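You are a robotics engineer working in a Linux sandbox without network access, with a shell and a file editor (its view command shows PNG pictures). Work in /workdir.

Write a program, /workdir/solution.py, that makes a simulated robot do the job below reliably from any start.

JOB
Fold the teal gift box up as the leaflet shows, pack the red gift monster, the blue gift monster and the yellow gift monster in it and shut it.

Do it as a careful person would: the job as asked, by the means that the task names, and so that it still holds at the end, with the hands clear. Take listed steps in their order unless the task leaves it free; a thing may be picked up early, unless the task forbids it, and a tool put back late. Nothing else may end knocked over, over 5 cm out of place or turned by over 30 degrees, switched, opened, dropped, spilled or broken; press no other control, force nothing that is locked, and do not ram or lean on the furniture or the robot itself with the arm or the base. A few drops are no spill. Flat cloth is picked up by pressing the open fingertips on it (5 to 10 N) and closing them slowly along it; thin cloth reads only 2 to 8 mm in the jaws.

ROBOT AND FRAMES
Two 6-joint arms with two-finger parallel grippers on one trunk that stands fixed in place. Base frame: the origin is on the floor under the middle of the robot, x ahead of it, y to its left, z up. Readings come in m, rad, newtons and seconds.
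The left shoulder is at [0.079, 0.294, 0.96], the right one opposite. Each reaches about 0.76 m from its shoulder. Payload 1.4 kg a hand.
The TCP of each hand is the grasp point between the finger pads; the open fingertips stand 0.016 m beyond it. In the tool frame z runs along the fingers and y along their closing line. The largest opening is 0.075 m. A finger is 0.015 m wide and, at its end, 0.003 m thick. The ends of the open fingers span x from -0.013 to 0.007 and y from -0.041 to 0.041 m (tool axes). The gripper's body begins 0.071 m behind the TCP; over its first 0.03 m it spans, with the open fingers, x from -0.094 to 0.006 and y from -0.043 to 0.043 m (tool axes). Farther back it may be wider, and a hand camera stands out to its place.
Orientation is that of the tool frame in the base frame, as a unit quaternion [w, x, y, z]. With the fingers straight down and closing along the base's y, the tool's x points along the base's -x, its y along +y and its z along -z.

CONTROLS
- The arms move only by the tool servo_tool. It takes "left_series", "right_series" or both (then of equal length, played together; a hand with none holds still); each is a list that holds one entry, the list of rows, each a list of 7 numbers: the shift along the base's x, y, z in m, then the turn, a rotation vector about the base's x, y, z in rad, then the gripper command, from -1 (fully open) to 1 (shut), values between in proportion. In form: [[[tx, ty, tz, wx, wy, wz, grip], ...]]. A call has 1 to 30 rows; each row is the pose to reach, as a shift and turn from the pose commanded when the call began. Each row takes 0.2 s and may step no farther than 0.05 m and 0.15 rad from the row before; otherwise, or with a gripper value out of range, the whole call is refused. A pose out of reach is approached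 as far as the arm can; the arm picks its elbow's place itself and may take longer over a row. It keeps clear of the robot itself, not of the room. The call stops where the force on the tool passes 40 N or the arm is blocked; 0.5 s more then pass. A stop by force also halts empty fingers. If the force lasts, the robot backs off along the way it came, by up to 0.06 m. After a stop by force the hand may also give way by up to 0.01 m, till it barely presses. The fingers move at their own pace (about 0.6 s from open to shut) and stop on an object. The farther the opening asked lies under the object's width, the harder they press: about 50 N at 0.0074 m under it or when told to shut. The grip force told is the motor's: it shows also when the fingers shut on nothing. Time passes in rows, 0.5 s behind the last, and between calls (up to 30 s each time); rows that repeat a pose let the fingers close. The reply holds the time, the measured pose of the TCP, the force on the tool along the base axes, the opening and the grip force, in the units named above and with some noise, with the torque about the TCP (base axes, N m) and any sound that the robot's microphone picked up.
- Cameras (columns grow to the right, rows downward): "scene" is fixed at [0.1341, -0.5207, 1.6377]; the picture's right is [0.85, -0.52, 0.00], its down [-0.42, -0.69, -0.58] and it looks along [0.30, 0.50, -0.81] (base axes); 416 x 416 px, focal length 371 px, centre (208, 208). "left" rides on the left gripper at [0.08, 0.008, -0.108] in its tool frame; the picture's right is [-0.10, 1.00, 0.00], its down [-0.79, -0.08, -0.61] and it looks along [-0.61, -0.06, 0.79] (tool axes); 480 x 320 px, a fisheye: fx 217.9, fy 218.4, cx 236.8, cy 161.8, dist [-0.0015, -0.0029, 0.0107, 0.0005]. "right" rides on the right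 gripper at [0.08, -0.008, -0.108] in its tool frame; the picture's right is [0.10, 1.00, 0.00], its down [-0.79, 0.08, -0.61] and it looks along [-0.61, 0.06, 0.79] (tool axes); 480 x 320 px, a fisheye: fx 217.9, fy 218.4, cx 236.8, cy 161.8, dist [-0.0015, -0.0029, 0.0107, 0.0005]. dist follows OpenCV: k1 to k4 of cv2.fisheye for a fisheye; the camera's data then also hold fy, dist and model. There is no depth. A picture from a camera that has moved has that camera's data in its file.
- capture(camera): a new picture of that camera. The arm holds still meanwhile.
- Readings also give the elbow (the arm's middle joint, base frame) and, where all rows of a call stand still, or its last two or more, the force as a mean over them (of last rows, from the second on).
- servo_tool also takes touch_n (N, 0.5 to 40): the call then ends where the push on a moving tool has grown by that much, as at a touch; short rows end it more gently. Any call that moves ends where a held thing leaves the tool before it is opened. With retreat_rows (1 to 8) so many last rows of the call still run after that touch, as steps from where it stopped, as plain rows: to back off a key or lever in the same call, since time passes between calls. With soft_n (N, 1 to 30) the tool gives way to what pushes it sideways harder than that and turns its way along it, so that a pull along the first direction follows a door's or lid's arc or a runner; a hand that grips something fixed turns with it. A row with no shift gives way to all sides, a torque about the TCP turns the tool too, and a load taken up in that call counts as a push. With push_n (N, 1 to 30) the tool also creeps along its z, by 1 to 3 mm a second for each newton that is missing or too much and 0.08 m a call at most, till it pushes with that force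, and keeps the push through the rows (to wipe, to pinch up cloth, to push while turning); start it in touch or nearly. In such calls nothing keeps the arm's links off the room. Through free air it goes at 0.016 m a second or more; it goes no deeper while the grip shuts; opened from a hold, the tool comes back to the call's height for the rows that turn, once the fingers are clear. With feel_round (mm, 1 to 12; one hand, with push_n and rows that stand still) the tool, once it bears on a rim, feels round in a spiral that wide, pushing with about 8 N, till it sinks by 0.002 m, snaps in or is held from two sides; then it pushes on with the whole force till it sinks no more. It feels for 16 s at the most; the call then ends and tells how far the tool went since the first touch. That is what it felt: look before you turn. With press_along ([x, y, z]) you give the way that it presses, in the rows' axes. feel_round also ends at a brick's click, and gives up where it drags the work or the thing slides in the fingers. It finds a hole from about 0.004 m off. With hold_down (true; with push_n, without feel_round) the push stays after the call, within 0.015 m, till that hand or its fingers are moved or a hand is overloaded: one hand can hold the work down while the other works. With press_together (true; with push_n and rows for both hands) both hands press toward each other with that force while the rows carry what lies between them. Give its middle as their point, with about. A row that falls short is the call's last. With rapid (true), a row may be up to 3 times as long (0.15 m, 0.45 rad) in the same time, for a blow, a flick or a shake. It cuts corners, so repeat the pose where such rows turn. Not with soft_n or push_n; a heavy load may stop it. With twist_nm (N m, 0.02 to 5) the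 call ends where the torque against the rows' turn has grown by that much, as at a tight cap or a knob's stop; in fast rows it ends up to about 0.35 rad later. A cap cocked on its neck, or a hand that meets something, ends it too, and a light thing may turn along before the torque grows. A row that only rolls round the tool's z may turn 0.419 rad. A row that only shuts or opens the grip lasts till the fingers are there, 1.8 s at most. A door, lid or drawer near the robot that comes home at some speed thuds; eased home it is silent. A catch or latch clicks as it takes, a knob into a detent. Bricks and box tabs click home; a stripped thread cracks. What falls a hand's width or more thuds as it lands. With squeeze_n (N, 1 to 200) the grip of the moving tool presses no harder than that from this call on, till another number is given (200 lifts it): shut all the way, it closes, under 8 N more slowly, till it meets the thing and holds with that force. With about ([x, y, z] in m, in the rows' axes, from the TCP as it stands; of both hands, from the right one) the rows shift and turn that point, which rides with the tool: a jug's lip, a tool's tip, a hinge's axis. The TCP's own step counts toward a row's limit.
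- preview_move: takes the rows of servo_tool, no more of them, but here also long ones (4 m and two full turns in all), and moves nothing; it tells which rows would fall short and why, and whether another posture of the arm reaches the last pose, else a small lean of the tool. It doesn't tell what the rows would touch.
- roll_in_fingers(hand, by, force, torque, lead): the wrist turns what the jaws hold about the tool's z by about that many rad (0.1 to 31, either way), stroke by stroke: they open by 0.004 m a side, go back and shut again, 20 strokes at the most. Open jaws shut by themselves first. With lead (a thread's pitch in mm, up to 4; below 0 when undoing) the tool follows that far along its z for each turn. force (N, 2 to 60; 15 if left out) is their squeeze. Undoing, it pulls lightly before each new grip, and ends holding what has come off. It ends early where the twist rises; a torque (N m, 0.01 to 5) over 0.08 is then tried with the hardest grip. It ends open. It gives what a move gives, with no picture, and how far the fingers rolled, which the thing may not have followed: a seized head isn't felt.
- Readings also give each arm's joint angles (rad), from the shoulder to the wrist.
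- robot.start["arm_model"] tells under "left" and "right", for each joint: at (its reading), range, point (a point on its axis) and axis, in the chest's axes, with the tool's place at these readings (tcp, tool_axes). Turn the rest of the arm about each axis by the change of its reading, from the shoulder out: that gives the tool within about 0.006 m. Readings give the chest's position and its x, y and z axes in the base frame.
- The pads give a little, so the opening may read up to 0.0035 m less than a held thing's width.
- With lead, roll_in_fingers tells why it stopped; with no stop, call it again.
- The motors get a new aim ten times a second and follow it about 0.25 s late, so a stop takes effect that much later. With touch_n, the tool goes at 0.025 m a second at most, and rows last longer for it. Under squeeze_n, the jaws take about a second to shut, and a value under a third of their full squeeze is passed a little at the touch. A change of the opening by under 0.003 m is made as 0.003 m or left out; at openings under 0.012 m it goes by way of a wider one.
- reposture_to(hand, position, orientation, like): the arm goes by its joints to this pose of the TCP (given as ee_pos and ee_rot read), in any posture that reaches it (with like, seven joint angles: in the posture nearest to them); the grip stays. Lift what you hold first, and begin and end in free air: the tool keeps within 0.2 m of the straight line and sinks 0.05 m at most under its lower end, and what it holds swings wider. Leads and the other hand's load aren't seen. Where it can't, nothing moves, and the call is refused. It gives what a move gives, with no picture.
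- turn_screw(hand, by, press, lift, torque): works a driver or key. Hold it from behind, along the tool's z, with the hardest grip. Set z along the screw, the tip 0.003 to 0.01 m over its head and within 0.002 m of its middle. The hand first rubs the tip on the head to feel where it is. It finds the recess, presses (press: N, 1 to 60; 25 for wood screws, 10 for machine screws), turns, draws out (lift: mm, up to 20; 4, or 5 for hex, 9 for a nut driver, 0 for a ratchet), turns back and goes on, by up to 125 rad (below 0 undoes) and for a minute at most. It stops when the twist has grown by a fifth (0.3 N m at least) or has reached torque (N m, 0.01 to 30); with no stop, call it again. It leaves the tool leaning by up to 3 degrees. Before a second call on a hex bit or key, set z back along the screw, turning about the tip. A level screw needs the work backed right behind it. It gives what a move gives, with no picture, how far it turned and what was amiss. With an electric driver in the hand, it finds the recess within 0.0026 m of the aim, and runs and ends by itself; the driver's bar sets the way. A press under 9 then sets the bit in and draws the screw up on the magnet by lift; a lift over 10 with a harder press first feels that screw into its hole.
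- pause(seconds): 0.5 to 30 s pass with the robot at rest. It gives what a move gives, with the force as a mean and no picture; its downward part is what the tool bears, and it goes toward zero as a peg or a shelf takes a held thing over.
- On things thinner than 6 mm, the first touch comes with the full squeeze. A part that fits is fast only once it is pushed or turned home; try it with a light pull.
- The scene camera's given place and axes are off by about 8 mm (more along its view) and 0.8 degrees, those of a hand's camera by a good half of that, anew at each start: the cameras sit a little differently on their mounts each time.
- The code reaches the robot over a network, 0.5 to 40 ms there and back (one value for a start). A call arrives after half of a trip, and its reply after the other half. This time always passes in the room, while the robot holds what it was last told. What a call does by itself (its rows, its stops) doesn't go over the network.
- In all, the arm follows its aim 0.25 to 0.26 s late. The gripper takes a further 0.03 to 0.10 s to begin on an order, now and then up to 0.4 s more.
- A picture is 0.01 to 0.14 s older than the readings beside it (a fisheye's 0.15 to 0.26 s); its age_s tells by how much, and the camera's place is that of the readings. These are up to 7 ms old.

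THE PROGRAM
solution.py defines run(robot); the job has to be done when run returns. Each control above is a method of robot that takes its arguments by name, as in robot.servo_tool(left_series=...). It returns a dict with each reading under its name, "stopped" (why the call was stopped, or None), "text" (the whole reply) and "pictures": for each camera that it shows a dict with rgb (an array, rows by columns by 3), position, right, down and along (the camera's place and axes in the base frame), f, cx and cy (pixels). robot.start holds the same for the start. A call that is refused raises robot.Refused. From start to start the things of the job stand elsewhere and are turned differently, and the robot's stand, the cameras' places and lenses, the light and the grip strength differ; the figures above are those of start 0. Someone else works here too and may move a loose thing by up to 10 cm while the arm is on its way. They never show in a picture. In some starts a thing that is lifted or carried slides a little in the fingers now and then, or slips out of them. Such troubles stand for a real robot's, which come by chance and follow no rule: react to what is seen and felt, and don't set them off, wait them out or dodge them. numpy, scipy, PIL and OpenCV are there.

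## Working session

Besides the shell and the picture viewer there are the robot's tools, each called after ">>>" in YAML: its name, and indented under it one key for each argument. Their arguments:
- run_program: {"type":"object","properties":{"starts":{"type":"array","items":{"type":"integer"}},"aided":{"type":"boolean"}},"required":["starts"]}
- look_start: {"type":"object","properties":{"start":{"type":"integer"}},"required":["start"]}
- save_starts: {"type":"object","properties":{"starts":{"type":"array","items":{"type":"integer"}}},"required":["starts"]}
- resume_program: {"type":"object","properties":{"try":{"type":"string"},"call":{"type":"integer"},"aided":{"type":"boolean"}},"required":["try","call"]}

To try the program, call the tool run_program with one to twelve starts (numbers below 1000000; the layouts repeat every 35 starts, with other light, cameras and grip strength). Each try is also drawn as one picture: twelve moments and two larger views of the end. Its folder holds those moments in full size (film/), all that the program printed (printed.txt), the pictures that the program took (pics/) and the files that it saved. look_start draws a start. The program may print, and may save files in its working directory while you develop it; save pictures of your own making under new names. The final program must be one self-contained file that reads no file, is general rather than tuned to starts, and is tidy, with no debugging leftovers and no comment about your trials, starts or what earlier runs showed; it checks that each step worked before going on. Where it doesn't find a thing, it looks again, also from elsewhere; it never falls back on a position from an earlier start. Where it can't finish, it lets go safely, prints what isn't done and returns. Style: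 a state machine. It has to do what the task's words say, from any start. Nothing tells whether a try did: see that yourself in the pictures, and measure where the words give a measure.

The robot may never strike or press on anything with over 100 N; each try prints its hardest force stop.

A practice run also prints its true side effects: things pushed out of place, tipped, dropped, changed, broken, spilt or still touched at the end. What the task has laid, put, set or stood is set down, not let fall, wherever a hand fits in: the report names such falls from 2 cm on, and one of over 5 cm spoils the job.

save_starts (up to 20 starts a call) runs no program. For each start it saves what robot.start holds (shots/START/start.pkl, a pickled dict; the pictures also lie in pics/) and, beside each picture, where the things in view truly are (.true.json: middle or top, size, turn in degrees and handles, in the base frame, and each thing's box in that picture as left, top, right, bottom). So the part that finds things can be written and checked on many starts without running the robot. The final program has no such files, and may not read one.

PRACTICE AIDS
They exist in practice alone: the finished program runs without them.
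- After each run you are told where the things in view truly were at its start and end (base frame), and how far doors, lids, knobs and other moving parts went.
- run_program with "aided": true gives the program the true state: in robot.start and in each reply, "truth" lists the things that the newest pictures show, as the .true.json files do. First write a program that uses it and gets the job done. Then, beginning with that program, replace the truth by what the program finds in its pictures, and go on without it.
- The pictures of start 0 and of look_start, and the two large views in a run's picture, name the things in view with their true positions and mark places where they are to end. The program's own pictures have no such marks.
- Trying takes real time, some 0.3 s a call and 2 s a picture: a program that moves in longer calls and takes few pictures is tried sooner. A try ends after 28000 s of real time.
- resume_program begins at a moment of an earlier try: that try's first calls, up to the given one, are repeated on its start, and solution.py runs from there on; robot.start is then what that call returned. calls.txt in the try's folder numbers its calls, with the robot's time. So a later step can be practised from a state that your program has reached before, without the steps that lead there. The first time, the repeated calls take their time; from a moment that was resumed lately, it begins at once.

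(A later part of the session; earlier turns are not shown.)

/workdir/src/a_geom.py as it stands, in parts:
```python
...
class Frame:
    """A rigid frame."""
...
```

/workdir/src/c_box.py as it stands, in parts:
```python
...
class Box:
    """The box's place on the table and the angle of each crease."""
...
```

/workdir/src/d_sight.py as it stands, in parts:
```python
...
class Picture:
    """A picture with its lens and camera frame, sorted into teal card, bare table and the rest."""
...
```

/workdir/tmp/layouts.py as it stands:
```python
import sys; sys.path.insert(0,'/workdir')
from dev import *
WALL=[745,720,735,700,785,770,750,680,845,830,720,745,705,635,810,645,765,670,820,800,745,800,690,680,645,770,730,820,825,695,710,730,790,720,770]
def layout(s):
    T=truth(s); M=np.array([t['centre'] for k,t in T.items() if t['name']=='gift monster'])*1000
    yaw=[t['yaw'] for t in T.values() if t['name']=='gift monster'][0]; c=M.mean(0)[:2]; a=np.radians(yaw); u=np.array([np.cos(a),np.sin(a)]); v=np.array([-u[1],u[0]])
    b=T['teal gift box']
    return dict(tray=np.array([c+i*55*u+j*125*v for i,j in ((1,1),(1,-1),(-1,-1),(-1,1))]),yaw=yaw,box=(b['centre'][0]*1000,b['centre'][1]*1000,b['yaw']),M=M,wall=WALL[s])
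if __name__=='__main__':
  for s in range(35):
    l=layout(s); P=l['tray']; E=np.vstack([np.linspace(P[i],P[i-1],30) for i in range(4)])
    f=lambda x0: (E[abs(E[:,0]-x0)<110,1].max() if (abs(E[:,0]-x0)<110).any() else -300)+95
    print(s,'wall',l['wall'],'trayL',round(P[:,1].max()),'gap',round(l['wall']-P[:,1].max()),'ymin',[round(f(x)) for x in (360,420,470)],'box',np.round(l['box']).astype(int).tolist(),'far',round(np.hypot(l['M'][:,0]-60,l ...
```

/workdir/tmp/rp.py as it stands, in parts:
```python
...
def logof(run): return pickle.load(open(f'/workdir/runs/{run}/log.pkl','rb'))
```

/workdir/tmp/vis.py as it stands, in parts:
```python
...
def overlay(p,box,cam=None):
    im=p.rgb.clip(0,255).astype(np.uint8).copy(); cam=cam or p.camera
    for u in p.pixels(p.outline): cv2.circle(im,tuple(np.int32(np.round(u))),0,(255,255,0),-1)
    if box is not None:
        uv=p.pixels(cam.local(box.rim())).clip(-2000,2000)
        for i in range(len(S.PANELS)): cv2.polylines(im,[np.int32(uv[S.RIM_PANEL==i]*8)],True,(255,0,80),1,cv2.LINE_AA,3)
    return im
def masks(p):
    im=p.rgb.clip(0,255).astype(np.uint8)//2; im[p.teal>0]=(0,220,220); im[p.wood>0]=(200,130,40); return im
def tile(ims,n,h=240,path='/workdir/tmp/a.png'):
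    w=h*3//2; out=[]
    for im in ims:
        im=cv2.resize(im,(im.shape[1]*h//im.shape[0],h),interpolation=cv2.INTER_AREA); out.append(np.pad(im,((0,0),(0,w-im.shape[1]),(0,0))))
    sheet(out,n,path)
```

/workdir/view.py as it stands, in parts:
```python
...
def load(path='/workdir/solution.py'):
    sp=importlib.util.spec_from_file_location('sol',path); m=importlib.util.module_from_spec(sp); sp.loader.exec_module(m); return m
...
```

```bash
cd /workdir; sed -n 275,342p src/g_job.py; cat src/z_dev.py; cat s.sh ed.py; cat tmp/t.py tmp/rp.py; ls tmp
```

```text
        self.rep("grip", L, R)
        first = {L: bent + 26, R: 26}
        self.move({arm: [on_side(arm, first[arm] + (96 - first[arm]) * k, 45 * min(1, 1.6 * (1 - k))) for k in np.linspace(0.1, 1, 10)] for arm in self.arms})
        self.rep("both", L, R)
        self.move({arm: [on_side(arm, angle) for angle in np.linspace(89, 55, 5)] + [on_side(arm, 52, gap=30, rows=2), on_side(arm, 52, r=55)] for arm in self.arms})

    @staticmethod
    def gripped(arm):
        if arm.opening < 1:
            raise Halt(f"the {arm.name} hand has missed the card")

    def hover(self, at, R):
        return Way(self.box.frame, (*at, CARD + 65), R, 0)

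    def hold(self, at, R, force=12):
        B, at = self.box.frame, np.array([*at, CARD])
        return [Way(B, at + (0, 0, 22), R, step=25), Way(B, at, R, step=6), Way(B, at, R, push=(0, 0, -force), rows=3)]

    @staticmethod
    def let_go(arm):
        f = arm.pose(arm.goal)
        return [Way(WORLD, f((0, 0, 16)), f.R, rows=2), Way(WORLD, f((0, 0, 16)) + (0, 0, 75), f.R)]

    def press_side(self, hand):
        arm, other = self.hands(hand)
        s, name, r, top = arm.side, hand + " side", 37, 160
        start, spot = self.box.angles[name], ((-s * 25, 0), aim(s * 35, 15 + 20 * self.lean * (s < 0)))

        def at(angle, r=r, off=0, force=0, **k):
            B, push = self.box.frame, force * np.array([-s * sin(angle), 0, cos(angle)]) - (0, 0, force / 4)
            return Way(B, B.local(self.box.panel(name, angle)((s * (89 + r), 0, -off))), aim(-s * 48, 15 + 15 * self.lean * (s > 0)), 30, -s, push, **k)
        B = self.ready({other: self.hover(*spot), arm: at(start, 80, 10)})
        self.expect({name: 86, hand + " front ear": -35, hand + " back ear": -35})
        self.move({other: self.hold(*spot), arm: at(start, r, 8, step=15)})
        self.rep("ready", arm, other)
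        self.move({arm: [at(a, force=min(5 + (a - 60) / 40, 0.15 * (a - start))) for a in np.linspace(start, 135, 10)]})
        self.rep("135", arm)
        force = 7
        for _ in range(5):
            self.move({arm: at(top, force=force, rows=2)})
            x, _, z = B.local(arm.pose()((0, -s * arm.opening / 2, 16)))
            angle = np.degrees(np.arctan2(z - MID - 2.5, s * x - 89)) % 360
            self.rep(f"top {angle:.0f}", arm)
            if angle > top - 2:
                break
            force += min(4, 0.8 + 0.2 * (top - angle))
        self.move({arm: [at(a, force=max(0, a - 90) / 12) for a in np.linspace(145, 82, 7)] + [at(78, 80, 10)], other: []})
        self.move({other: self.let_go(other)})

    def fold_ear(self, hand, which):
        arm, other = self.hands(hand)
        s, end, side, ear = arm.side, -1 if which == "front" else 1, hand + " side", f"{hand} {which} ear"
        tilt, pitch = {(-1, -1): (10, 8), (-1, 1): (15, 8 + 8 * self.lean), (1, -1): (12 + 14 * self.lean, 8), (1, 1): (22 + 6 * self.lean, 33 + 10 * self.lean)}[s, end]
        start, flank, spot = self.box.angles[side], -26 if end < 0 else 7, ((-s * 25, 0), aim(s * 35, 15 + 20 * self.lean * (s < 0)))

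        def at(angle, lean, gap, off=0, high=0, force=0, near=0, **k):
            B, F = self.box.frame, self.box.bent({side: lean}).panel(ear, angle)
            t = np.interp(angle, (25, 65, 140, 175), (38, 35, 35, 38) if end < 0 else (40, 35, 35, 38))
            gap = min(gap, t * sin(max(90, angle)) + np.interp(angle, (115, 150, 175), (26, 7, 0)))
            p = F((s * (89 + 46), end * (71 + t), -8 * max(0, cos(angle))))
            push = force * 44 / t * F.R[:, 2] @ B.R * (angle < 100, 1, 0)
            ways = [Way(B, B.local(p) + (s * off, -end * near, high), aim(-s * tilt, a), gap, s, push, (flank, 0, -4), **k)
                    for a in np.arange(min(pitch, angle / 7.5) if end < 0 else pitch, -20, -2)]
            return next((way for way in ways if not meets_trunk(way.tool(), 8)), ways[-1])
        out = 14 - 58 * sin(min(0, self.box.angles[ear]))
        B = self.ready({other: self.hover(*spot), arm: at(0, start, 30, out, 50, near=18)})
        self.expect({ear: 92})
        self.move({other: self.hold(*spot), arm: at(0, start, 30, out, near=18, step=20, stay=1)})


# ---------------------------------------------------------------- development harness
import glob, os, pickle, sys, traceback
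np.set_printoptions(precision=3, suppress=True, linewidth=220)
AB = {n: ''.join(w[0] for w in n.split()).upper() if ' ' in n else n.upper() for n in CREASES}


class Tap:
    """Counts and logs calls, and keeps the truth."""
    def __init__(s, robot):
        s.robot = robot; s.Refused = robot.Refused; s.start = robot.start; s.n = 0; s.truth = {}; s.log = []; s.looks = []; s.job = None; s.tag = ''
        s.last = robot.start; s.note(robot.start)
    def note(s, r):
        for t in r.get('truth') or []:
            n = t['name'].replace('teal gift box', '').strip()
            if n == 'gift monster': n += str(sum(k.startswith(n) and v['n'] == s.n for k, v in s.truth.items()))
            s.truth[n] = dict(t, n=s.n)
    def __getattr__(s, name):
        if name.startswith('__'): raise AttributeError(name)
        def call(**k):
            r = getattr(s.robot, name)(**k); s.n += 1; s.note(r)
            if 'left_ee_pos' in r: s.last = r
            odd = {x: r[x] for x in r if not x.startswith(('left_', 'right_', 'chest', 'left joints', 'right joints')) and x not in ('stopped', 'text', 'time', 'pictures', 'truth', 'taken', 'stops so far')}
            if r['stopped'] or odd: print('   ODD', s.n, str(r['stopped'] or odd)[:150])
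            arms = {a.name: dict(goal=a.goal.copy(), sent=a.sent_q.copy(), offset=a.offset.copy(), reach=a.reach.copy(), push=a.push.copy(), sense=a.sense.copy()) for a in s.job.arms} if s.job else {}
            s.log.append(dict(n=s.n, call=name, tag=s.tag, r={x: v for x, v in s.last.items() if x not in ('pictures', 'truth', 'arm_model')}, pics=r.get('pictures'), truth=dict(s.truth), arms=arms))
            return r
        return call
    def box(s):
        t = s.truth['']
        return Box(t['centre'][0] * 1000, t['centre'][1] * 1000, t['yaw'], {n: s.truth[n]['now'] for n in CREASES if n in s.truth})
    def state(s):
        if '' not in s.truth: return ''
        b = s.truth['']
        return f"box {np.round(np.array(b['centre'])*1000).astype(int)} {b['yaw']:.0f} t{b['tilt']}{'' if b['n']==s.n else '?'} " + ' '.join(f"{AB[n]}={s.truth[n]['now']:.0f}{'' if s.truth[n]['n']==s.n else '?'}" for n in CREASES if n in s.truth and abs(s.truth[n]['now']) > 1.6)


def rep(job, tag, *arms, F=None):
    t = job.robot; F = F or job.box.frame; out = []
    for a in arms:
        f = a.force(a.sent_q - a.q - a.sense * a.friction(a.q))
        r = lambda v: ' '.join(f'{x:.0f}' for x in v)
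        out.append(f"{a.name[0].upper()} tip({r(F.local(a.pose()((0,0,16))))}) err({r(-a.error() @ F.R)}) F({r(f @ F.R)}) g{a.opening:.1f}")
    print(f'{t.n:3d} {tag}:', ' '.join(out), '|', t.state())


def note(job, tag, box, pictures):
    t = job.robot
    t.looks.append(dict(n=t.n, tag=tag, box=(box.place, box.angles), before=(job.box.place, job.box.angles), hoped=(job.hoped.place, job.hoped.angles), loose=set(job.loose),
                        cams=[(p.eye.name, p.camera.R, p.camera.p) for p in pictures]))
    if tag == 'calibrated':
        for e in job.eyes: print('   ', np.round(e.error * np.repeat([1e3, 1, 1e3], [6, 3, 3]), 1))
        print('    chi', [[round(p.chi) for p in ps] for b, ps in job.sightings])
    if '' not in t.truth: return print(f'{t.n:3d} {tag.upper()}', box.place, round(getattr(box, 'right', 0)), round(getattr(box, 'wrong', 0)), ' '.join(f'{AB[n]}={a:.0f}' for n, a in box.angles.items() if abs(a) > 3))
    T = t.box()
    bad = ' '.join(f"{AB[n]}:{box.angles[n]:.0f}/{T.angles[n]:.0f}" for n in CREASES if n in t.truth and t.truth[n]['n'] > t.n - 3 and abs(box.angles[n] - T.angles[n]) > 4)
    print(f'{t.n:3d} {tag.upper()}', np.round(wrap(box.place - T.place), 1), round(getattr(box, 'right', 0)), round(getattr(box, 'wrong', 0)), bad, '|', t.state() if tag == 'look' else '')


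def run(robot):
    import time
    sys.stdout = open('out.txt', 'w', buffering=1); t0 = time.time()
    tap = Tap(robot); st = int(os.getcwd().split('start')[-1].split('_')[0])
    if robot.start.get('time', 0) > 0:
        best = None
        for f in sorted(glob.glob(f'/workdir/runs/*start{st}/ck_*.pkl')):
            d = abs(float(f.split('_')[-1][:-4]) - robot.start['time'])
            if best is None or d <= best[0] + 1e-6: best = d, f
        print('resume', best)
        job, state, tap.n, truth = load_obj(best[1]); tap.truth = truth | tap.truth; job.robot = tap
        state = NEXT or state
    else:
        job, state = Job(tap), Job.FIRST
    tap.job = job; job.st = st; tries = {}
    try:
        while state[0] != 'done' and state[0] not in STOP:
            key = tap.tag = ' '.join(str(x) for x in state); tries[key] = tries.get(key, 0) + 1
            if state[0] != 'inspect':
                print(f'== {key} after call {tap.n} t={tap.last.get("time")}')
                if tries[key] > TRIES + 7 * (state[0] in ('push', 'drag')): break
            try:
                state = job.step(*state)
            except Halt as e:
                print('   HALT', tap.n, e)
                if state[0] == 'inspect': break
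                job.back_off(); state = 'inspect',
            if not job.sightings or KEEP:
                job.robot = None; save_obj((job, state, tap.n, tap.truth), f'ck_{tap.n}_{tap.last["time"]:.2f}.pkl'); job.robot = tap
        print(f'== END {state} after call {tap.n} t={tap.last.get("time")} real={time.time() - t0:.0f} cpu={time.process_time():.0f}', tap.state())
    except Exception:
        print(traceback.format_exc()[-700:]); print(tap.n, tap.state())
    finally:
        pickle.dump(tap.log, open('log.pkl', 'wb')); pickle.dump(tap.looks, open('looks.pkl', 'wb'))


TRIES, KEEP = 2, False


class _P(pickle.Pickler):
    def persistent_id(s, o): return o.__name__ if isinstance(o, type) and globals().get(o.__name__) is o and o.__name__ != 'Rotation' else None
class _U(pickle.Unpickler):
    def persistent_load(s, n): return globals()[n]
def save_obj(o, f):
    with open(f, 'wb') as h: _P(h).dump(o)
def load_obj(f): return _U(open(f, 'rb')).load()
#!/bin/sh
# summary of a run: states, halts, looks
for d in /workdir/runs/$1*; do echo "#### $d"; grep -E "^==|HALT|ODD|LOOK|Error|CALIB" $d/out.txt | awk '/^== END/{print;next} /^==/{sub(/ after call/,"@"); sub(/ t=.*/,""); printf "%s ",$0; next} {print}' | sed 's/ t0 / /' | cut -c1-${2:-200}; done
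def sub(f,a,b,n=1):
    f='/workdir/src/'+f+'.py'; s=open(f).read(); assert s.count(a)>=1,(f,a); assert n!=1 or s.count(a)==1,(f,a,s.count(a)); open(f,'w').write(s.replace(a,b))
def cut(f,a,b,new):
    """Replace from the start of a up to (not including) b."""
    f='/workdir/src/'+f+'.py'; s=open(f).read(); assert s.count(a)==1,(a,s.count(a)); i=s.index(a); j=s.index(b,i+1) if b else len(s); open(f,'w').write(s[:i]+new+s[j:])
import sys,time; sys.path.insert(0,'/workdir')
from dry import *
from collections import Counter
E9={f'{h} {e} ear':92 for h in ('left','right') for e in ('front','back')}|{'left side':88,'right side':88}
F9=E9|{'front wall':90,'wall top':82,'inner wall':97}; W9=F9|{'left lid wing':94,'right lid wing':94}
def mk(n,ang,lat):
    j=S.Job(Fake(n)); j.robot=None; j.table=j.left.table=j.right.table=table_of(n); j.latched=lat; j.box=j.hoped=S.Box(400,150,-85,ang); j.to_lookout(j.LOOKOUTS[0]); return j
if __name__=='__main__':
  for n in map(int,sys.argv[1:]):
    out=[]
    for ang,lat in (({},False),(E9,False),(F9,True),(W9,True)):
        j=mk(n,ang,lat); t=time.time(); S.WHY.clear()
        try: p=j.best_place().round().astype(int).tolist()
        except S.Halt: p=Counter((s,w[:30]) for s,w in S.WHY).most_common(3)
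        out.append(f'{p} {time.time()-t:.0f}s')
    print(n,j.table.edge.__round__(),*out,flush=True)
"""Load a run's checkpoint."""
from vis import *
import glob
def ck(run,n=-1):
    f=sorted(glob.glob(f'/workdir/runs/{run}/ck_*.pkl'),key=lambda f:int(f.split('ck_')[1].split('_')[0]))[n]
    return S.load_obj(f)[0]
def logof(run): return pickle.load(open(f'/workdir/runs/{run}/log.pkl','rb'))
a.png
a.py
b.png
blank.npy
cal.py
chain.py
e_job_052.py
e_job_053.py
e_job_058.py
e_job_iwfirst.py
finger.py
fit0.py
fits.pkl
fric.py
hand.py
k
kin.py
lag.py
last.py
layouts.py
m0.png
m1.png
m2.png
mom.py
mont.py
outline.py
p.py
reach.py
rp.py
self.py
t.py
t1.py
t2.py
t3.py
t4.py
v.py
vis.py
```

```bash
cd /workdir; ls runs | tail -8; ls runs/078*; ./s.sh 078 200 | head -230
```

```text
075_start13
076_start13
077_start2
077_start4
078_start10
078_start13
078_start22
078_start4
runs/078_start10:
calls.txt
ck_105_148.50.pkl
ck_108_150.50.pkl
ck_117_165.40.pkl
ck_120_167.40.pkl
ck_126_173.60.pkl
ck_129_175.50.pkl
ck_135_181.60.pkl
ck_138_183.60.pkl
ck_43_57.10.pkl
ck_46_61.10.pkl
ck_66_96.50.pkl
ck_69_98.30.pkl
ck_79_113.00.pkl
ck_82_114.90.pkl
ck_93_131.00.pkl
ck_96_133.00.pkl
film
film.png
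log.pkl
looks.pkl
out.txt
pics
printed.txt
solution.py

runs/078_start13:
calls.txt
ck_104_151.70.pkl
ck_107_153.70.pkl
ck_116_168.40.pkl
ck_119_170.30.pkl
ck_128_185.60.pkl
ck_131_187.60.pkl
ck_140_202.80.pkl
ck_143_205.00.pkl
ck_148_220.40.pkl
ck_151_224.20.pkl
ck_169_260.40.pkl
ck_172_264.20.pkl
ck_177_270.70.pkl
ck_180_272.70.pkl
ck_186_285.00.pkl
ck_189_287.60.pkl
ck_198_307.70.pkl
ck_201_310.10.pkl
ck_209_324.60.pkl
ck_212_327.00.pkl
ck_221_347.30.pkl
ck_224_349.50.pkl
ck_232_363.40.pkl
ck_235_365.80.pkl
ck_241_380.40.pkl
ck_244_384.00.pkl
ck_250_396.90.pkl
ck_253_400.50.pkl
ck_259_416.90.pkl
ck_262_419.70.pkl
ck_269_431.90.pkl
ck_272_435.50.pkl
ck_278_448.80.pkl
ck_281_452.40.pkl
ck_287_465.40.pkl
ck_290_469.10.pkl
ck_297_481.30.pkl
ck_300_484.90.pkl
ck_306_498.20.pkl
ck_309_501.80.pkl
ck_315_515.30.pkl
ck_318_518.90.pkl
ck_43_59.60.pkl
ck_46_65.70.pkl
ck_66_100.80.pkl
ck_69_102.80.pkl
ck_79_117.20.pkl
ck_82_119.20.pkl
ck_92_134.50.pkl
ck_95_136.40.pkl
film
film.png
log.pkl
looks.pkl
out.txt
pics
printed.txt
solution.py

runs/078_start22:
calls.txt
film
film.png
log.pkl
looks.pkl
out.txt
pics
printed.txt
solution.py

runs/078_start4:
calls.txt
ck_102_177.20.pkl
ck_112_191.80.pkl
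ck_115_194.00.pkl
ck_126_210.00.pkl
ck_129_212.30.pkl
ck_138_227.00.pkl
ck_141_228.90.pkl
ck_150_243.50.pkl
ck_153_245.50.pkl
ck_159_251.40.pkl
ck_162_253.60.pkl
ck_168_259.60.pkl
ck_171_261.80.pkl
ck_76_135.30.pkl
ck_79_139.80.pkl
ck_99_175.20.pkl
film
film.png
log.pkl
looks.pkl
out.txt
pics
printed.txt
solution.py
#### /workdir/runs/078_start10
== survey@ 0  19 LOOK [  4.4 -14.5  -1.9] 131445 0  | box [414 123 741] -71 
== push@ 19  28 LOOK [  5.9 -14.6  -2.5] 134051 68  | box [410 149 742] -78 
== study@ 28  43 CALIBRATED [  6.5 -14.5  -2.5] 0 0  | 
 46 LOOK [  7.2 -14.6  -2.6] 130244 85  | box [410 149 742] -78 
== raise_sides@ 46  69 LOOK [  5.7 -14.8  -2. ] 116487 45 LS:51/47 | box [405 146 741] -79 LS=47 RS=47
== press_side left@ 69  82 LOOK [  7.2 -13.6  -2. ] 114871 77  | box [406 148 741] -79 LS=85 LFE=-38 LBE=-38 RS=47
== press_side right@ 82  96 LOOK [  7.6 -14.4  -2. ] 104213 60  | box [409 146 741] -79 LS=85 LFE=-38 LBE=-38 RS=87 RFE=-36 RBE=-36
== fold_ear left front@ 96 108 LOOK [  8.6 -14.9  -2.2] 102851 193  | box [410 149 741] -79 LS=86 LFE=94 LBE=-38 RS=87 RFE=-35 RBE=-36
== fold_ear left back@ 108 120 LOOK [  7.6 -14.3  -2.3] 101713 178  | box [412 152 741] -79 LS=86 LFE=94 LBE=92 RS=87 RFE=-35 RBE=-36
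== fold_ear right front@ 120    HALT 123 the box is not as it was
129 LOOK [  7.6 -13.8  -2.2] 103000 114  | box [412 152 741] -79 LS=86 LFE=94 LBE=92 RS=87 RFE=-35 RBE=-36
== fold_ear right front@ 129    HALT 132 the box is not as it was
138 LOOK [  8.7 -14.   -2.2] 103282 85  | box [412 152 741] -79 LS=86 LFE=94 LBE=92 RS=87 RFE=-35 RBE=-36
== fold_ear right front@ 138 == END ('fold_ear', 'right', 'front') after call 138 t=183.6 real=351 cpu=16 box [412 152 741] -79 LS=86 LFE=94 LBE=92 RS=87 RFE=-35 RBE=-36
#### /workdir/runs/078_start13
== survey@ 0  19 LOOK [-6.1 -3.8  0.2] 133347 0  | box [441  59 741] -70 
== push@ 19  28 LOOK [-6.5 -3.2  0.3] 132047 3  | box [424 137 742] -85 
== study@ 28  43 CALIBRATED [-5.9  2.3  0.9] 0 0  | 
 46 LOOK [-5.7  1.9  0.8] 129846 11  | box [424 137 742] -85 
== raise_sides@ 46  69 LOOK [-3.5  2.2 -0.1] 117737 11  | box [421 131 742] -85 LS=47 RS=46
== press_side left@ 69  82 LOOK [-3.7  3.   0.7] 112923 8  | box [423 133 741] -86 LS=85 LFE=-36 LBE=-36 RS=46
== press_side right@ 82  95 LOOK [-4.2  2.4 -0. ] 104655 88  | box [424 131 741] -85 LS=85 LFE=-36 LBE=-36 RS=86 RFE=-36 RBE=-36
== fold_ear left front@ 95 107 LOOK [-3.3  2.2  0.9] 103592 94  | box [426 135 741] -86 LS=85 LFE=94 LBE=-36 RS=86 RFE=-36 RBE=-36
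== fold_ear left back@ 107 119 LOOK [-2.2  2.4  0.8] 102923 70  | box [427 136 741] -86 LS=86 LFE=94 LBE=92 RS=86 RFE=-36 RBE=-36
== fold_ear right front@ 119 131 LOOK [-3.2  2.4  0.8] 100844 0  | box [428 135 741] -86 LS=86 LFE=94 LBE=92 RS=86 RFE=94 RBE=-36
== fold_ear right back@ 131 143 LOOK [-3.4  2.   0.3] 97648 0 RBE:100/94 | box [429 133 741] -86 LS=86 LFE=94 LBE=92 RS=87 RFE=93 RBE=94
== tip_forward@ 143 151 LOOK [-2.8  1.6  0.7] 98399 0 RBE:100/94 | box [431 125 742] -85 FW=19 LS=86 LFE=93 LBE=92 RS=87 RFE=92 RBE=94
== front_wall@ 151 172 LOOK [-3.5  1.8  0.9] 91752 0 RBE:100/94 | box [433 128 741] -85 FW=90 WT=78 IW=101 LS=89 LFE=90? LBE=91 RS=89 RFE=90 RBE=94
== seat@ 172    ODD 176 {'heard': 'click, click'}
180 LOOK [-4.   1.9  0.9] 91648 0 RBE:100/94 | box [433 128 742] -85 FW=90 WT=81 IW=98 LS=89 LFE=90? LBE=91 RS=89 RFE=90 RBE=94
== drag@ 180 189 LOOK [-2.   2.1  0.1] 92067 0 RBE:100/94 | box [345 124 742] -89 FW=90 WT=81 IW=98 LS=91 LFE=90? LBE=91 RS=89 RFE=90 RBE=94
== raise_wing left@ 189 201 LOOK [-3.2  1.3  0.6] 89395 0 RBE:100/94 | box [340 128 742] -90 FW=90 WT=81 IW=98 LS=91 LFE=90? LBE=91 LLW=45 RS=92 RFE=90 RBE=94
== press_wing left@ 201 212 LOOK [-3.3  1.3  0.7] 89085 0 RBE:101/94 | box [340 129 742] -90 FW=90 WT=81 IW=98 LS=91 LFE=90? LBE=91 LLW=95 RS=92 RFE=90 RBE=94
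== raise_wing right@ 212 224 LOOK [-5.4  2.6  0. ] 86752 0 RBE:101/94 | box [337 126 742] -90 FW=90 WT=81 IW=98 LS=91 LFE=90? LBE=91 LLW=95 RS=92 RFE=90 RBE=94 RLW=44
== press_wing right@ 224 235 LOOK [-4.6  2.5  0.1] 86006 0 LBE:96/91 RBE:101/94 RLW:101/96 | box [337 126 742] -90 FW=90 WT=81 IW=98 LS=91 LFE=90? LBE=91 LLW=95 RS=92 RFE=90 RBE=94 RLW=96
== drag@ 235 244 LOOK [-3.5  3.1 -0. ] 98703 0 LBE:96/91 RS:96/92 | box [416  41 741] -9 FW=90 WT=81 IW=98 LS=92 LFE=90? LBE=91 LLW=95 RS=92 RFE=90 RBE=94? RLW=96?
== drag@ 244 253 LOOK [-3.4  3.   0.8] 99120 0 LBE:96/91 RS:96/92 | box [420  35 742] -9 FW=90 WT=81 IW=98 LS=92 LFE=90? LBE=91 LLW=94 RS=92 RFE=90 RBE=94? RLW=96?
== back_wall@ 253 262 LOOK [-3.3  1.9  0.3] 102138 0 LBE:96/90 RLW:101/96 | box [424  32 741] -9 FW=90 WT=82 IW=98 BW=31 LS=92 LFE=90? LBE=90 LLW=94 RS=92? RFE=90 RBE=92? RLW=96
== drag@ 262    HALT 266 the left hand cannot reach [315.  53. 782.]
272 LOOK [-2.7  2.4  0. ] 96449 0 LBE:96/90 RLW:101/96 | box [429  29 741] -9 FW=90 WT=82 IW=98 BW=30 LS=92 LFE=90? LBE=90 LLW=94 RS=92? RFE=90 RBE=92? RLW=96
== drag@ 272 281 LOOK [-2.8  2.6  0.1] 98670 0 LBE:96/90 RLW:101/96 | box [419  28 741] -9 FW=90 WT=82 IW=98 BW=30 LS=92 LFE=90? LBE=90 LLW=94 RS=92? RFE=90 RBE=92? RLW=96
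== drag@ 281 290 LOOK [-3.2  2.6  0.7] 98655 0 LBE:96/90 RS:97/92 RLW:101/96 | box [417  25 741] -10 FW=90 WT=82 IW=98 BW=30? LS=92 LFE=90? LBE=90 LLW=94 RS=92 RFE=90 RBE=92? RLW=96
== drag@ 290    HALT 294 the left hand cannot reach [315.  53. 782.]
300 LOOK [-2.1  1.7  0.7] 98114 0 LBE:96/90 RLW:101/96 | box [422  22 741] -11 FW=90 WT=82 IW=98 BW=30 LS=92 LFE=90? LBE=90 LLW=94 RS=92? RFE=90 RBE=92? RLW=96
== drag@ 300 309 LOOK [-3.3  2.5  1.1] 97987 0 LBE:96/90 RLW:101/96 | box [418  24 741] -10 FW=90 WT=82 IW=98 BW=30 LS=92 LFE=90? LBE=90 LLW=94 RS=92? RFE=90 RBE=92? RLW=96
== drag@ 309 318 LOOK [-3.2  1.4  0.5] 98436 0 LBE:96/90 RS:97/92 RLW:101/96 | box [418  22 741] -10 FW=90 WT=82 IW=98 BW=30? LS=92 LFE=90? LBE=90 LLW=94 RS=92 RFE=90 RBE=92? RLW=96
== drag@ 318 == END ('drag',) after call 318 t=518.9 real=973 cpu=31 box [418  22 741] -10 FW=90 WT=82 IW=98 BW=30? LS=92 LFE=90? LBE=90 LLW=94 RS=92 RFE=90 RBE=92? RLW=96
#### /workdir/runs/078_start22
== survey@ 0  19 LOOK [12.7 -3.8  0.2] 172361 0  | box [342 158 741] 10 
== push@ 19  28 LOOK [12.8 -3.7  0. ] 175970 0  | box [375 286 742] 6 
== push@ 28  37 LOOK [14.3 -1.5  0.4] 144545 0 LBE:4/0 | box [269 325 742] -27 
== push@ 37  46 LOOK [13.6 -2.4 -0.6] 130600 0 LBE:5/0 | box [263 334 742] -29 
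== push@ 46    HALT 46 neither hand can get at it
 51 LOOK [13.7 -2.2 -0.6] 130547 0 LS:5/0 LBE:5/0 LLW:4/0 | box [263 334 742] -29 
== push@ 51    HALT 51 neither hand can get at it
 56 LOOK [13.5 -2.4 -0.5] 128776 0 LS:6/0 LBE:5/0 LLW:5/0 | box [263 334 742] -29 
== push@ 56  65 LOOK [14.4 -2.4 -0.2] 146130 0 LBE:4/0 LLW:5/0 | box [265 361 742] -28 
== push@ 65  74 LOOK [13.7 -2.2  0.2] 138493 0 BW:4/0 LBE:4/0 LLW:6/0 | box [258 370 742] -32 
== push@ 74    HALT 74 neither hand can get at it
 79 LOOK [13.5 -2.5  0.1] 140205 0 BW:4/0 LBE:5/0 LLW:6/0 | box [258 370 742] -32 
== push@ 79    HALT 79 neither hand can get at it
 84 LOOK [12.8 -2.3  0.2] 137166 0 BW:4/0 LBE:5/0 LLW:6/0 | box [258 370 742] -32 
== push@ 84 == END ('push',) after call 84 t=147.2 real=249 cpu=40 box [258 370 742] -32 
#### /workdir/runs/078_start4
== survey@ 0  19 LOOK [ 7.6 -7.2 -1.4] 122283 0  | box [492 143 741] 66 
== push@ 19  28 LOOK [12.2 -5.7 -1.3] 137878 337  | box [542 293 742] 16 
== push@ 28  37 LOOK [ 7.2 -5.1 -0.6] 161597 124  | box [477 165 742] -15 
== push@ 37  46 LOOK [ 7.  -5.4 -1.2] 144078 0  | box [413 219 742] -38 
== push@ 46  55 LOOK [ 6.2 -5.4 -1.3] 136827 109  | box [419 166 742] -61 
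== push@ 55  64 LOOK [ 5.4 -4.9 -1.7] 133415 177  | box [419 139 742] -77 
== study@ 64  76 CALIBRATED [ 6.  -8.  -1.9] 0 0  | 
 79 LOOK [ 6.4 -7.1 -1.9] 129867 225  | box [419 139 742] -77 
== raise_sides@ 79 102 LOOK [ 4.9 -7.9 -2. ] 116158 193 RS:51/47 | box [417 140 742] -77 LS=46 RS=47
== press_side left@ 102 115 LOOK [ 6.4 -8.1 -1.1] 113687 209  | box [418 142 741] -78 LS=85 LFE=-37 LBE=-37 RS=47
== press_side right@ 115 129 LOOK [ 7.  -7.5 -0.9] 101173 217  | box [419 140 741] -78 LS=85 LFE=-37 LBE=-37 RS=83 RFE=-14 RBE=-14
== fold_ear left front@ 129 141 LOOK [ 8.  -7.2 -1.3] 103083 340 LFE:92/70 | box [422 145 741] -79 LS=85 LFE=70 LBE=-37 RS=83 RFE=-14 RBE=-14
== fold_ear left back@ 141 153 LOOK [ 7.  -8.7 -1.4] 99204 336 LFE:92/70 | box [423 147 741] -79 LS=86 LFE=70 LBE=92 RS=83 RFE=-14 RBE=-14
== fold_ear right front@ 153    HALT 156 the box is not as it was
162 LOOK [ 7.2 -7.7 -1.2] 101421 353 LFE:92/70 | box [423 147 741] -79 LS=86 LFE=70 LBE=92 RS=83 RFE=-14 RBE=-14
== fold_ear right front@ 162    HALT 165 the box is not as it was
171 LOOK [ 7.2 -7.9 -1.2] 100737 293 LFE:92/70 | box [423 147 741] -79 LS=86 LFE=70 LBE=92 RS=83 RFE=-14 RBE=-14
== fold_ear right front@ 171 == END ('fold_ear', 'right', 'front') after call 171 t=261.8 real=489 cpu=31 box [423 147 741] -79 LS=86 LFE=70 LBE=92 RS=83 RFE=-14 RBE=-14
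```

```bash
cd /workdir; cat tmp/vis.py dry.py; sed -n '/== press_side right/,/== fold_ear right front after call 162/p' runs/078_start4/out.txt | cut -c1-200
```

```text
import sys,time; sys.path.insert(0,'/workdir')
from view import *
def overlay(p,box,cam=None):
    im=p.rgb.clip(0,255).astype(np.uint8).copy(); cam=cam or p.camera
    for u in p.pixels(p.outline): cv2.circle(im,tuple(np.int32(np.round(u))),0,(255,255,0),-1)
    if box is not None:
        uv=p.pixels(cam.local(box.rim())).clip(-2000,2000)
        for i in range(len(S.PANELS)): cv2.polylines(im,[np.int32(uv[S.RIM_PANEL==i]*8)],True,(255,0,80),1,cv2.LINE_AA,3)
    return im
def masks(p):
    im=p.rgb.clip(0,255).astype(np.uint8)//2; im[p.teal>0]=(0,220,220); im[p.wood>0]=(200,130,40); return im
def tile(ims,n,h=240,path='/workdir/tmp/a.png'):
    w=h*3//2; out=[]
    for im in ims:
        im=cv2.resize(im,(im.shape[1]*h//im.shape[0],h),interpolation=cv2.INTER_AREA); out.append(np.pad(im,((0,0),(0,w-im.shape[1]),(0,0))))
    sheet(out,n,path)
"""Dry run of the whole machine: ideal arms, every step works."""
import sys,os,io,contextlib; sys.path[:0]=['/workdir','/workdir/tmp']
from view import *
from layouts import layout
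from scipy.spatial import cKDTree
from functools import lru_cache
def skin(P,d=9):
    h=ConvexHull(P); out=[]
    for a,b,c in P[h.simplices]:
        n=int(max(S.norm(a-b),S.norm(a-c),S.norm(b-c))/d)+1
        out+=[a+(b-a)*i/n+(c-a)*j/n for i in range(n+1) for j in range(n+1-i)]
    out=np.array(out); return out[np.unique(np.round(out/6),axis=0,return_index=True)[1]]
@lru_cache(None)
def hand_pts(g): return np.vstack([skin(p) for p in hand_parts(g)])
def flat(poly):
    p=np.array(poly,np.float32); G=np.stack(np.meshgrid(*[np.linspace(a,b,int((b-a)/6)+2) for a,b in zip(p.min(0),p.max(0))]),-1).reshape(-1,2)
    G=G[[cv2.pointPolygonTest(p,(float(x),float(y)),True)>-0.5 for x,y in G]]; return np.c_[G,np.full(len(G),1.5)]
FL={n:flat(p[3]) for n,p in S.PANELS.items()}
EDGE={0:335,7:325,9:155,15:180,23:240,26:110,33:240,6:250,17:250,27:250}
class Fake:
    Refused=Exception
    def __init__(s,n): s.start=start(n); s.frames=[]; s.rows=0; s.near={}
    def capture(s,**k): return {}
    def state(s): return ''
def table_of(n):
    l=layout(n); T=S.Table.__new__(S.Table); T.tray=np.r_[l['tray'].mean(0),l['yaw']+90]; T.edge=EDGE.get(n,min(190,S.Box(*l['box']).rim()[:,0].min()-5)); T.leaflet=T.edge+570; T.wall=l['tray'][:,1].max()+770
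    return T
def dry(n,first=None,box=None,setup=None,until=None,check=True,jitter=(0,0,0)):
    f=Fake(n); job=S.Job(f); l=layout(n); f.job=job; job.box=job.hoped=box or S.Box(*l['box']); job.table=table_of(n); job.left.room=job.table.wall-110
    job.sightings=[] if first else [[job.box]]; f.transit=False; f.state='start'; job.clicks=2; f.M=l['M'].copy(); f.log=[]
    def near(k,d):
        if d<f.near.get(k,(1e9,))[0]: f.near[k]=(round(d),f.state,f.frames[-1][0] if f.frames else '')
    def send(rows):
        for a,p in rows[-1].items(): a.sent_q=p[0]; a.sent=a.chain.pose(p[0]); a.q=a.goal.copy(); a.before=a.q; a.opening=max(a.gap,2)
        f.rows+=len(rows)+2.5; job.reply=f.start|dict(stopped=None,right_finger_force=12); return len(rows)
    def rep(tag,*a,**k): f.frames.append((tag,[(a.pose(),a.gap) for a in job.arms],job.box,[a.chain.links(a.q)[1][[1,2,3,4,5]] for a in job.arms],f.state))
    def plans(paths,old=job.plans):
        st=old(paths)
        if not check: return st
        tree=cKDTree(np.vstack([f.transit.panel(k)(p) for k,p in FL.items()])) if f.transit else None
        for i,step in enumerate(st):
            H=[(a.pose(step[a][0]),step[a][3]) if a in step else (a.pose(a.goal),a.gap) for a in job.arms]; P=[F(hand_pts(round(g/15)*15)) for F,g in H]
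            if S.norm(H[0][0].p-H[1][0].p)<300: near('hands',cKDTree(P[0][::2]).query(P[1][::2],distance_upper_bound=60)[0].min())
            for a,p in zip(job.arms,P):
                if a not in step: continue
                if tree and i>0: near('box '+f.state.split()[0]+f.kind,tree.query(p,distance_upper_bound=40)[0].min())
                if not f.state.startswith('pack') and len(f.M): near('toy',(S.norm((np.abs(p[:,None]-f.M)-(15,15,8)).clip(0))-10).min())
                near('leaflet',job.table.leaflet-(p[:,0]-0.3*(p[:,2]-740)).max()); near('wall',job.table.wall-max(p[:,1].max(),a.chain.links(step[a][0])[1][:,1].max()+50))
        return st
    def look():
        f.transit=job.hoped; f.kind='>'; job.to_lookout(job.LOOKOUTS[0]); f.transit=False; job.box=job.hoped; job.loose=set(); rep('look')
    def ready(paths):
        f.transit=job.box; f.kind='<'; job.move(paths); f.transit=False; rep('last'); return job.box.frame
    job.send,job.plans,job.rep,job.look,job.ready=send,plans,rep,look,ready
    job.capture=lambda *a,**k: []; job.sight_blank=lambda p: rep('sight'); S.calibrate=lambda *a: None; job.note=lambda *a: None
    for a in job.arms: a.observe=lambda l: None
    if setup: setup(job)
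    state=first or ('inspect',)
    for _ in range(70):
        if state[0] in ('done',until): break
        if state[0]!='inspect': f.state=' '.join(str(np.round(x) if not isinstance(x,str) else x) for x in state); f.log.append(f.state)
        try:
            was=state; state=job.step(*state)
            if was[0]=='slide' and S.norm(S.wrap(job.hoped.place-was[1]))<1: job.hoped=job.hoped.moved(job.hoped.place+jitter)
            if was[0]=='pack': f.M=f.M[:0]
        except S.Halt as e:
            f.log.append(f'FAIL {f.state} after {f.frames[-1][0]}: {e}')
            if job.hoped is job.box or was[0]=='inspect': break
            for a in job.arms: a.read(f.start); a.anchor()
            state='inspect',
    return f
def report(f,n=''):
    print(n,round(f.rows*0.2),[x[6:] for x in f.log if x.startswith('slide')],*[x for x in f.log if x.startswith('FAIL')],{k:v for k,v in f.near.items() if v[0]<(8 if k[:3]=='box' else 20)})
def showf(f,pick,views=((0,15),(90,10),(0,89)),per=1,links=False,**kw):
    ims=[]
    for tag,h,b,lk,st in f.frames:
        if pick(st,tag): ims+=[draw(solids(b,h,lk if links else ()),b.frame,*v,text=st+' '+tag,**kw) for v in views]
    sheet(ims,len(views)*per)
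if __name__=='__main__':
    for n in map(int,sys.argv[1:]): report(dry(n),n)
== press_side right after call 115 t=194.0
118 READY [ 6.4 -9.8 -1.1] 70429 1093 LS:89/85 | 
119 ready: R tip(112 -2 30) err(2 -2 -5) F(-1 0 -1) g29.7 L tip(-28 -8 3) err(-3 -8 0) F(2 1 -14) g0.0 | box [419 140 741] -78 t0 LS=85 LFE=-37 LBE=-37 RS=47
120 135: R tip(62 -7 30) err(8 -6 -10) F(-8 1 -7) g29.7 | box [419 140 741] -78 t0 LS=85 LFE=-37 LBE=-37 RS=136 RFE=-2 RBE=-2
121 top 147: R tip(61 -6 27) err(16 -6 1) F(-10 3 -12) g29.4 | box [419 140 741] -78 t0 LS=85 LFE=-37 LBE=-37 RS=141 RFE=-12 RBE=-12
122 top 154: R tip(60 -7 24) err(15 -6 -2) F(-11 3 -16) g29.4 | box [419 140 741] -78 t0 LS=85 LFE=-37 LBE=-37 RS=144 RFE=-21 RBE=-21
123 top 157: R tip(59 -7 23) err(14 -6 -3) F(-11 2 -18) g29.1 | box [419 140 741] -78 t0 LS=85 LFE=-37 LBE=-37 RS=147 RFE=-28 RBE=-28
124 top 160: R tip(59 -8 22) err(14 -7 -4) F(-11 2 -20) g29.1 | box [419 141 741] -78 t0 LS=85 LFE=-37 LBE=-37 RS=148 RFE=-32 RBE=-32
129 LOOK [ 7.  -7.5 -0.9] 101173 217  | box [419 140 741] -78 t0 LS=85 LFE=-37 LBE=-37 RS=83 RFE=-14 RBE=-14
== fold_ear left front after call 129 t=212.3
132 READY [ 5.6 -7.4 -1. ] 84756 1848  | 
133 beside: L tip(-160 -122 24) err(-1 -5 -1) F(-0 0 0) g29.7 | box [420 143 741] -78 t0 LS=85 LFE=-37 LBE=-37 RS=83 RFE=-14 RBE=-14
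134 begun: L tip(-83 -119 29) err(11 -1 3) F(-2 2 1) g55.8 | box [420 143 741] -78 t0 LS=82 LFE=49 LBE=-37 RS=83 RFE=-14 RBE=-14
135 swept: L tip(-76 -76 32) err(14 -6 6) F(-3 3 0) g40.2 | box [422 145 741] -79 t0 LS=88 LFE=94 LBE=-37 RS=83 RFE=-14 RBE=-14
136 pinched: L tip(-88 -74 32) err(2 -17 8) F(1 3 -8) g8.1 | box [422 145 741] -79 t0 LS=93 LFE=134 LBE=-37 RS=83 RFE=-14 RBE=-14
141 LOOK [ 8.  -7.2 -1.3] 103083 340 LFE:92/70 | box [422 145 741] -79 t0 LS=85 LFE=70 LBE=-37 RS=83 RFE=-14 RBE=-14
== fold_ear left back after call 141 t=228.9
144 READY [ 7.9 -6.6 -1.6] 72927 1286 LFE:92/70 | 
145 beside: L tip(-160 97 21) err(-1 -5 -4) F(-0 0 0) g30.0 | box [423 146 741] -79 t0 LS=85 LFE=70 LBE=-37 RS=83 RFE=-14 RBE=-14
146 begun: L tip(-82 97 23) err(3 -6 -1) F(0 -0 -1) g55.8 | box [423 146 741] -79 t0 LS=86 LFE=70 LBE=67 RS=83 RFE=-14 RBE=-14
147 swept: L tip(-86 44 24) err(-2 -12 -3) F(0 -0 -1) g39.6 | box [423 146 741] -79 t0 LS=77 LFE=70 LBE=143 RS=83 RFE=-14 RBE=-14
148 pinched: L tip(-95 44 23) err(-1 1 -6) F(-0 -0 2) g6.6 | box [423 147 741] -79 t0 LS=76 LFE=70 LBE=172 RS=83 RFE=-14 RBE=-14
153 LOOK [ 7.  -8.7 -1.4] 99204 336 LFE:92/70 | box [423 147 741] -79 t0 LS=86 LFE=70 LBE=92 RS=83 RFE=-14 RBE=-14
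== fold_ear right front after call 153 t=245.5
156 READY [ 4.9 -8.4 -1.6] 80037 4437 LFE:92/70 | 
   HALT 156 the box is not as it was
162 LOOK [ 7.2 -7.7 -1.2] 101421 353 LFE:92/70 | box [423 147 741] -79 t0 LS=86 LFE=70 LBE=92 RS=83 RFE=-14 RBE=-14
== fold_ear right front after call 162 t=253.6
```

```bash
cd /workdir; sed -n '/== press_side right/,/== fold_ear right back/p' runs/078_start13/out.txt | cut -c1-200;  grep READY runs/078_start10/out.txt
```

```text
== press_side right after call 82 t=119.2
 85 READY [-5.5  4.2  0.5] 71992 188 LS:90/85 | 
 86 ready: R tip(113 -2 33) err(2 -2 -1) F(-1 0 -0) g30.0 L tip(-26 -3 4) err(-1 -3 1) F(2 1 -15) g0.0 | box [424 131 741] -85 t0 LS=85 LFE=-36 LBE=-36 RS=46
 87 135: R tip(64 -5 33) err(10 -5 -6) F(-9 1 -9) g30.0 | box [424 131 741] -85 t0 LS=85 LFE=-36 LBE=-36 RS=139 RFE=-7 RBE=-7
 88 top 143: R tip(62 -5 27) err(18 -5 1) F(-12 3 -15) g29.7 | box [424 131 741] -85 t0 LS=85 LFE=-36 LBE=-36 RS=146 RFE=-25 RBE=-25
 89 top 148: R tip(62 -5 26) err(17 -5 -1) F(-13 3 -20) g29.4 | box [424 132 741] -85 t0 LS=85 LFE=-36 LBE=-36 RS=151 RFE=-42 RBE=-42
 90 top 161: R tip(59 -6 22) err(15 -5 -5) F(-13 2 -22) g29.0 | box [424 132 741] -85 t0 LS=85 LFE=-36 LBE=-36 RS=160 RFE=-75 RBE=-75
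 95 LOOK [-4.2  2.4 -0. ] 104655 88  | box [424 131 741] -85 t0 LS=85 LFE=-36 LBE=-36 RS=86 RFE=-36 RBE=-36
== fold_ear left front after call 95 t=136.4
 98 READY [-4.4  2.   0.1] 84190 316  | 
 99 beside: L tip(-159 -122 23) err(-2 -5 -2) F(-0 0 2) g30.0 | box [426 134 741] -86 t0 LS=84 LFE=-36 LBE=-36 RS=86 RFE=-36 RBE=-36
100 begun: L tip(-86 -115 28) err(7 2 2) F(-1 1 1) g56.1 | box [426 134 741] -86 t0 LS=87 LFE=51 LBE=-36 RS=86 RFE=-36 RBE=-36
101 swept: L tip(-83 -61 30) err(8 9 4) F(-1 1 -1) g40.3 | box [426 134 741] -86 t0 LS=88 LFE=127 LBE=-36 RS=86 RFE=-36 RBE=-36
102 pinched: L tip(-96 -58 32) err(-5 -1 8) F(3 1 -7) g5.3 | box [426 134 741] -86 t0 LS=82 LFE=172 LBE=-36 RS=86 RFE=-36 RBE=-36
107 LOOK [-3.3  2.2  0.9] 103592 94  | box [426 135 741] -86 t0 LS=85 LFE=94 LBE=-36 RS=86 RFE=-36 RBE=-36
== fold_ear left back after call 107 t=153.7
110 READY [-3.2  1.2  0.7] 73288 321  | 
111 beside: L tip(-159 98 19) err(-1 -4 -6) F(-0 -0 1) g29.7 | box [427 136 741] -86 t0 LS=85 LFE=94 LBE=-36 RS=86 RFE=-36 RBE=-36
112 begun: L tip(-82 99 23) err(4 -4 -1) F(1 -0 -2) g55.8 | box [427 136 741] -86 t0 LS=87 LFE=94 LBE=67 RS=86 RFE=-36 RBE=-36
113 swept: L tip(-84 45 23) err(-1 -12 -4) F(0 -0 -1) g39.9 | box [427 136 741] -86 t0 LS=77 LFE=94 LBE=140 RS=86 RFE=-36 RBE=-36
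114 pinched: L tip(-95 45 21) err(-1 2 -8) F(-0 -1 3) g6.6 | box [427 136 741] -86 t0 LS=76 LFE=94 LBE=172 RS=86 RFE=-36 RBE=-36
119 LOOK [-2.2  2.4  0.8] 102923 70  | box [427 136 741] -86 t0 LS=86 LFE=94 LBE=92 RS=86 RFE=-36 RBE=-36
== fold_ear right front after call 119 t=170.3
122 READY [-5.2  3.7  0.3] 81118 226  | 
123 beside: R tip(161 -122 21) err(4 -5 -4) F(0 0 2) g30.0 | box [428 135 741] -86 t0 LS=86 LFE=94 LBE=92 RS=86 RFE=-36 RBE=-36
124 begun: R tip(85 -116 24) err(-8 -0 1) F(1 1 0) g56.1 | box [428 135 741] -86 t0 LS=86 LFE=94 LBE=92 RS=90 RFE=45 RBE=-36
125 swept: R tip(79 -61 31) err(-11 9 5) F(1 1 -1) g40.3 | box [428 135 741] -86 t0 LS=86 LFE=94 LBE=92 RS=90 RFE=122 RBE=-36
126 pinched: R tip(96 -58 32) err(4 -1 8) F(-2 1 -3) g5.3 | box [428 135 741] -86 t0 LS=86 LFE=94 LBE=92 RS=81 RFE=172 RBE=-36
131 LOOK [-3.2  2.4  0.8] 100844 0  | box [428 135 741] -86 t0 LS=86 LFE=94 LBE=92 RS=86 RFE=94 RBE=-36
== fold_ear right back after call 131 t=187.6
 22 READY [  2.2 -16.   -1.8] 65776 55  | 
 49 READY [  6.  -15.5  -2.6] 103531 282  | 
 72 READY [  4.7 -13.1  -2.1] 79643 1248 LS:51/47 | 
 85 READY [  6.  -12.8  -2.1] 71725 438 LS:91/85 | 
 99 READY [  5.2 -15.1  -2.1] 82938 1230 RS:91/87 | 
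111 READY [  6.3 -15.4  -2.4] 71718 907 RS:92/87 | 
123 READY [  6.1 -15.1  -2.4] 79700 3313  | 
132 READY [  5.7 -15.9  -2.6] 78339 3229  | 
```

```bash
cd /workdir; cat > tmp/lk.py <<'E'
"""Overlay the looks of a run: lk.py run n [n...]"""
from rp import *
def pics_at(run,n):
    L=logof(run); looks=pickle.load(open(f'/workdir/runs/{run}/looks.pkl','rb'))
    k=[l for l in looks if l['n']==n][-1]; out=[]
    caps=[e for e in L if e['call']=='capture' and e['n']<=n][-len(k['cams']):]
    for e,(name,R,p) in zip(caps,k['cams']):
        P=S.Picture(e['pics'][name]); P.camera=S.Frame(R,p); out.append(P)
    return k,out,caps[-1]['truth']
def mkbox(t): return S.Box(*t[0],t[1])
if __name__=='__main__':
    ims=[]
    for a in sys.argv[1:]:
        run,n=a.split(':'); k,ps,_=pics_at(run,int(n))
        for p in ps: ims+=[overlay(p,mkbox(k['box'])),masks(p)]
    tile(ims,4,260)
E
cd tmp; python3 lk.py 078_start10:123 078_start4:156 078_start4:141
```

```text
(no output)
```

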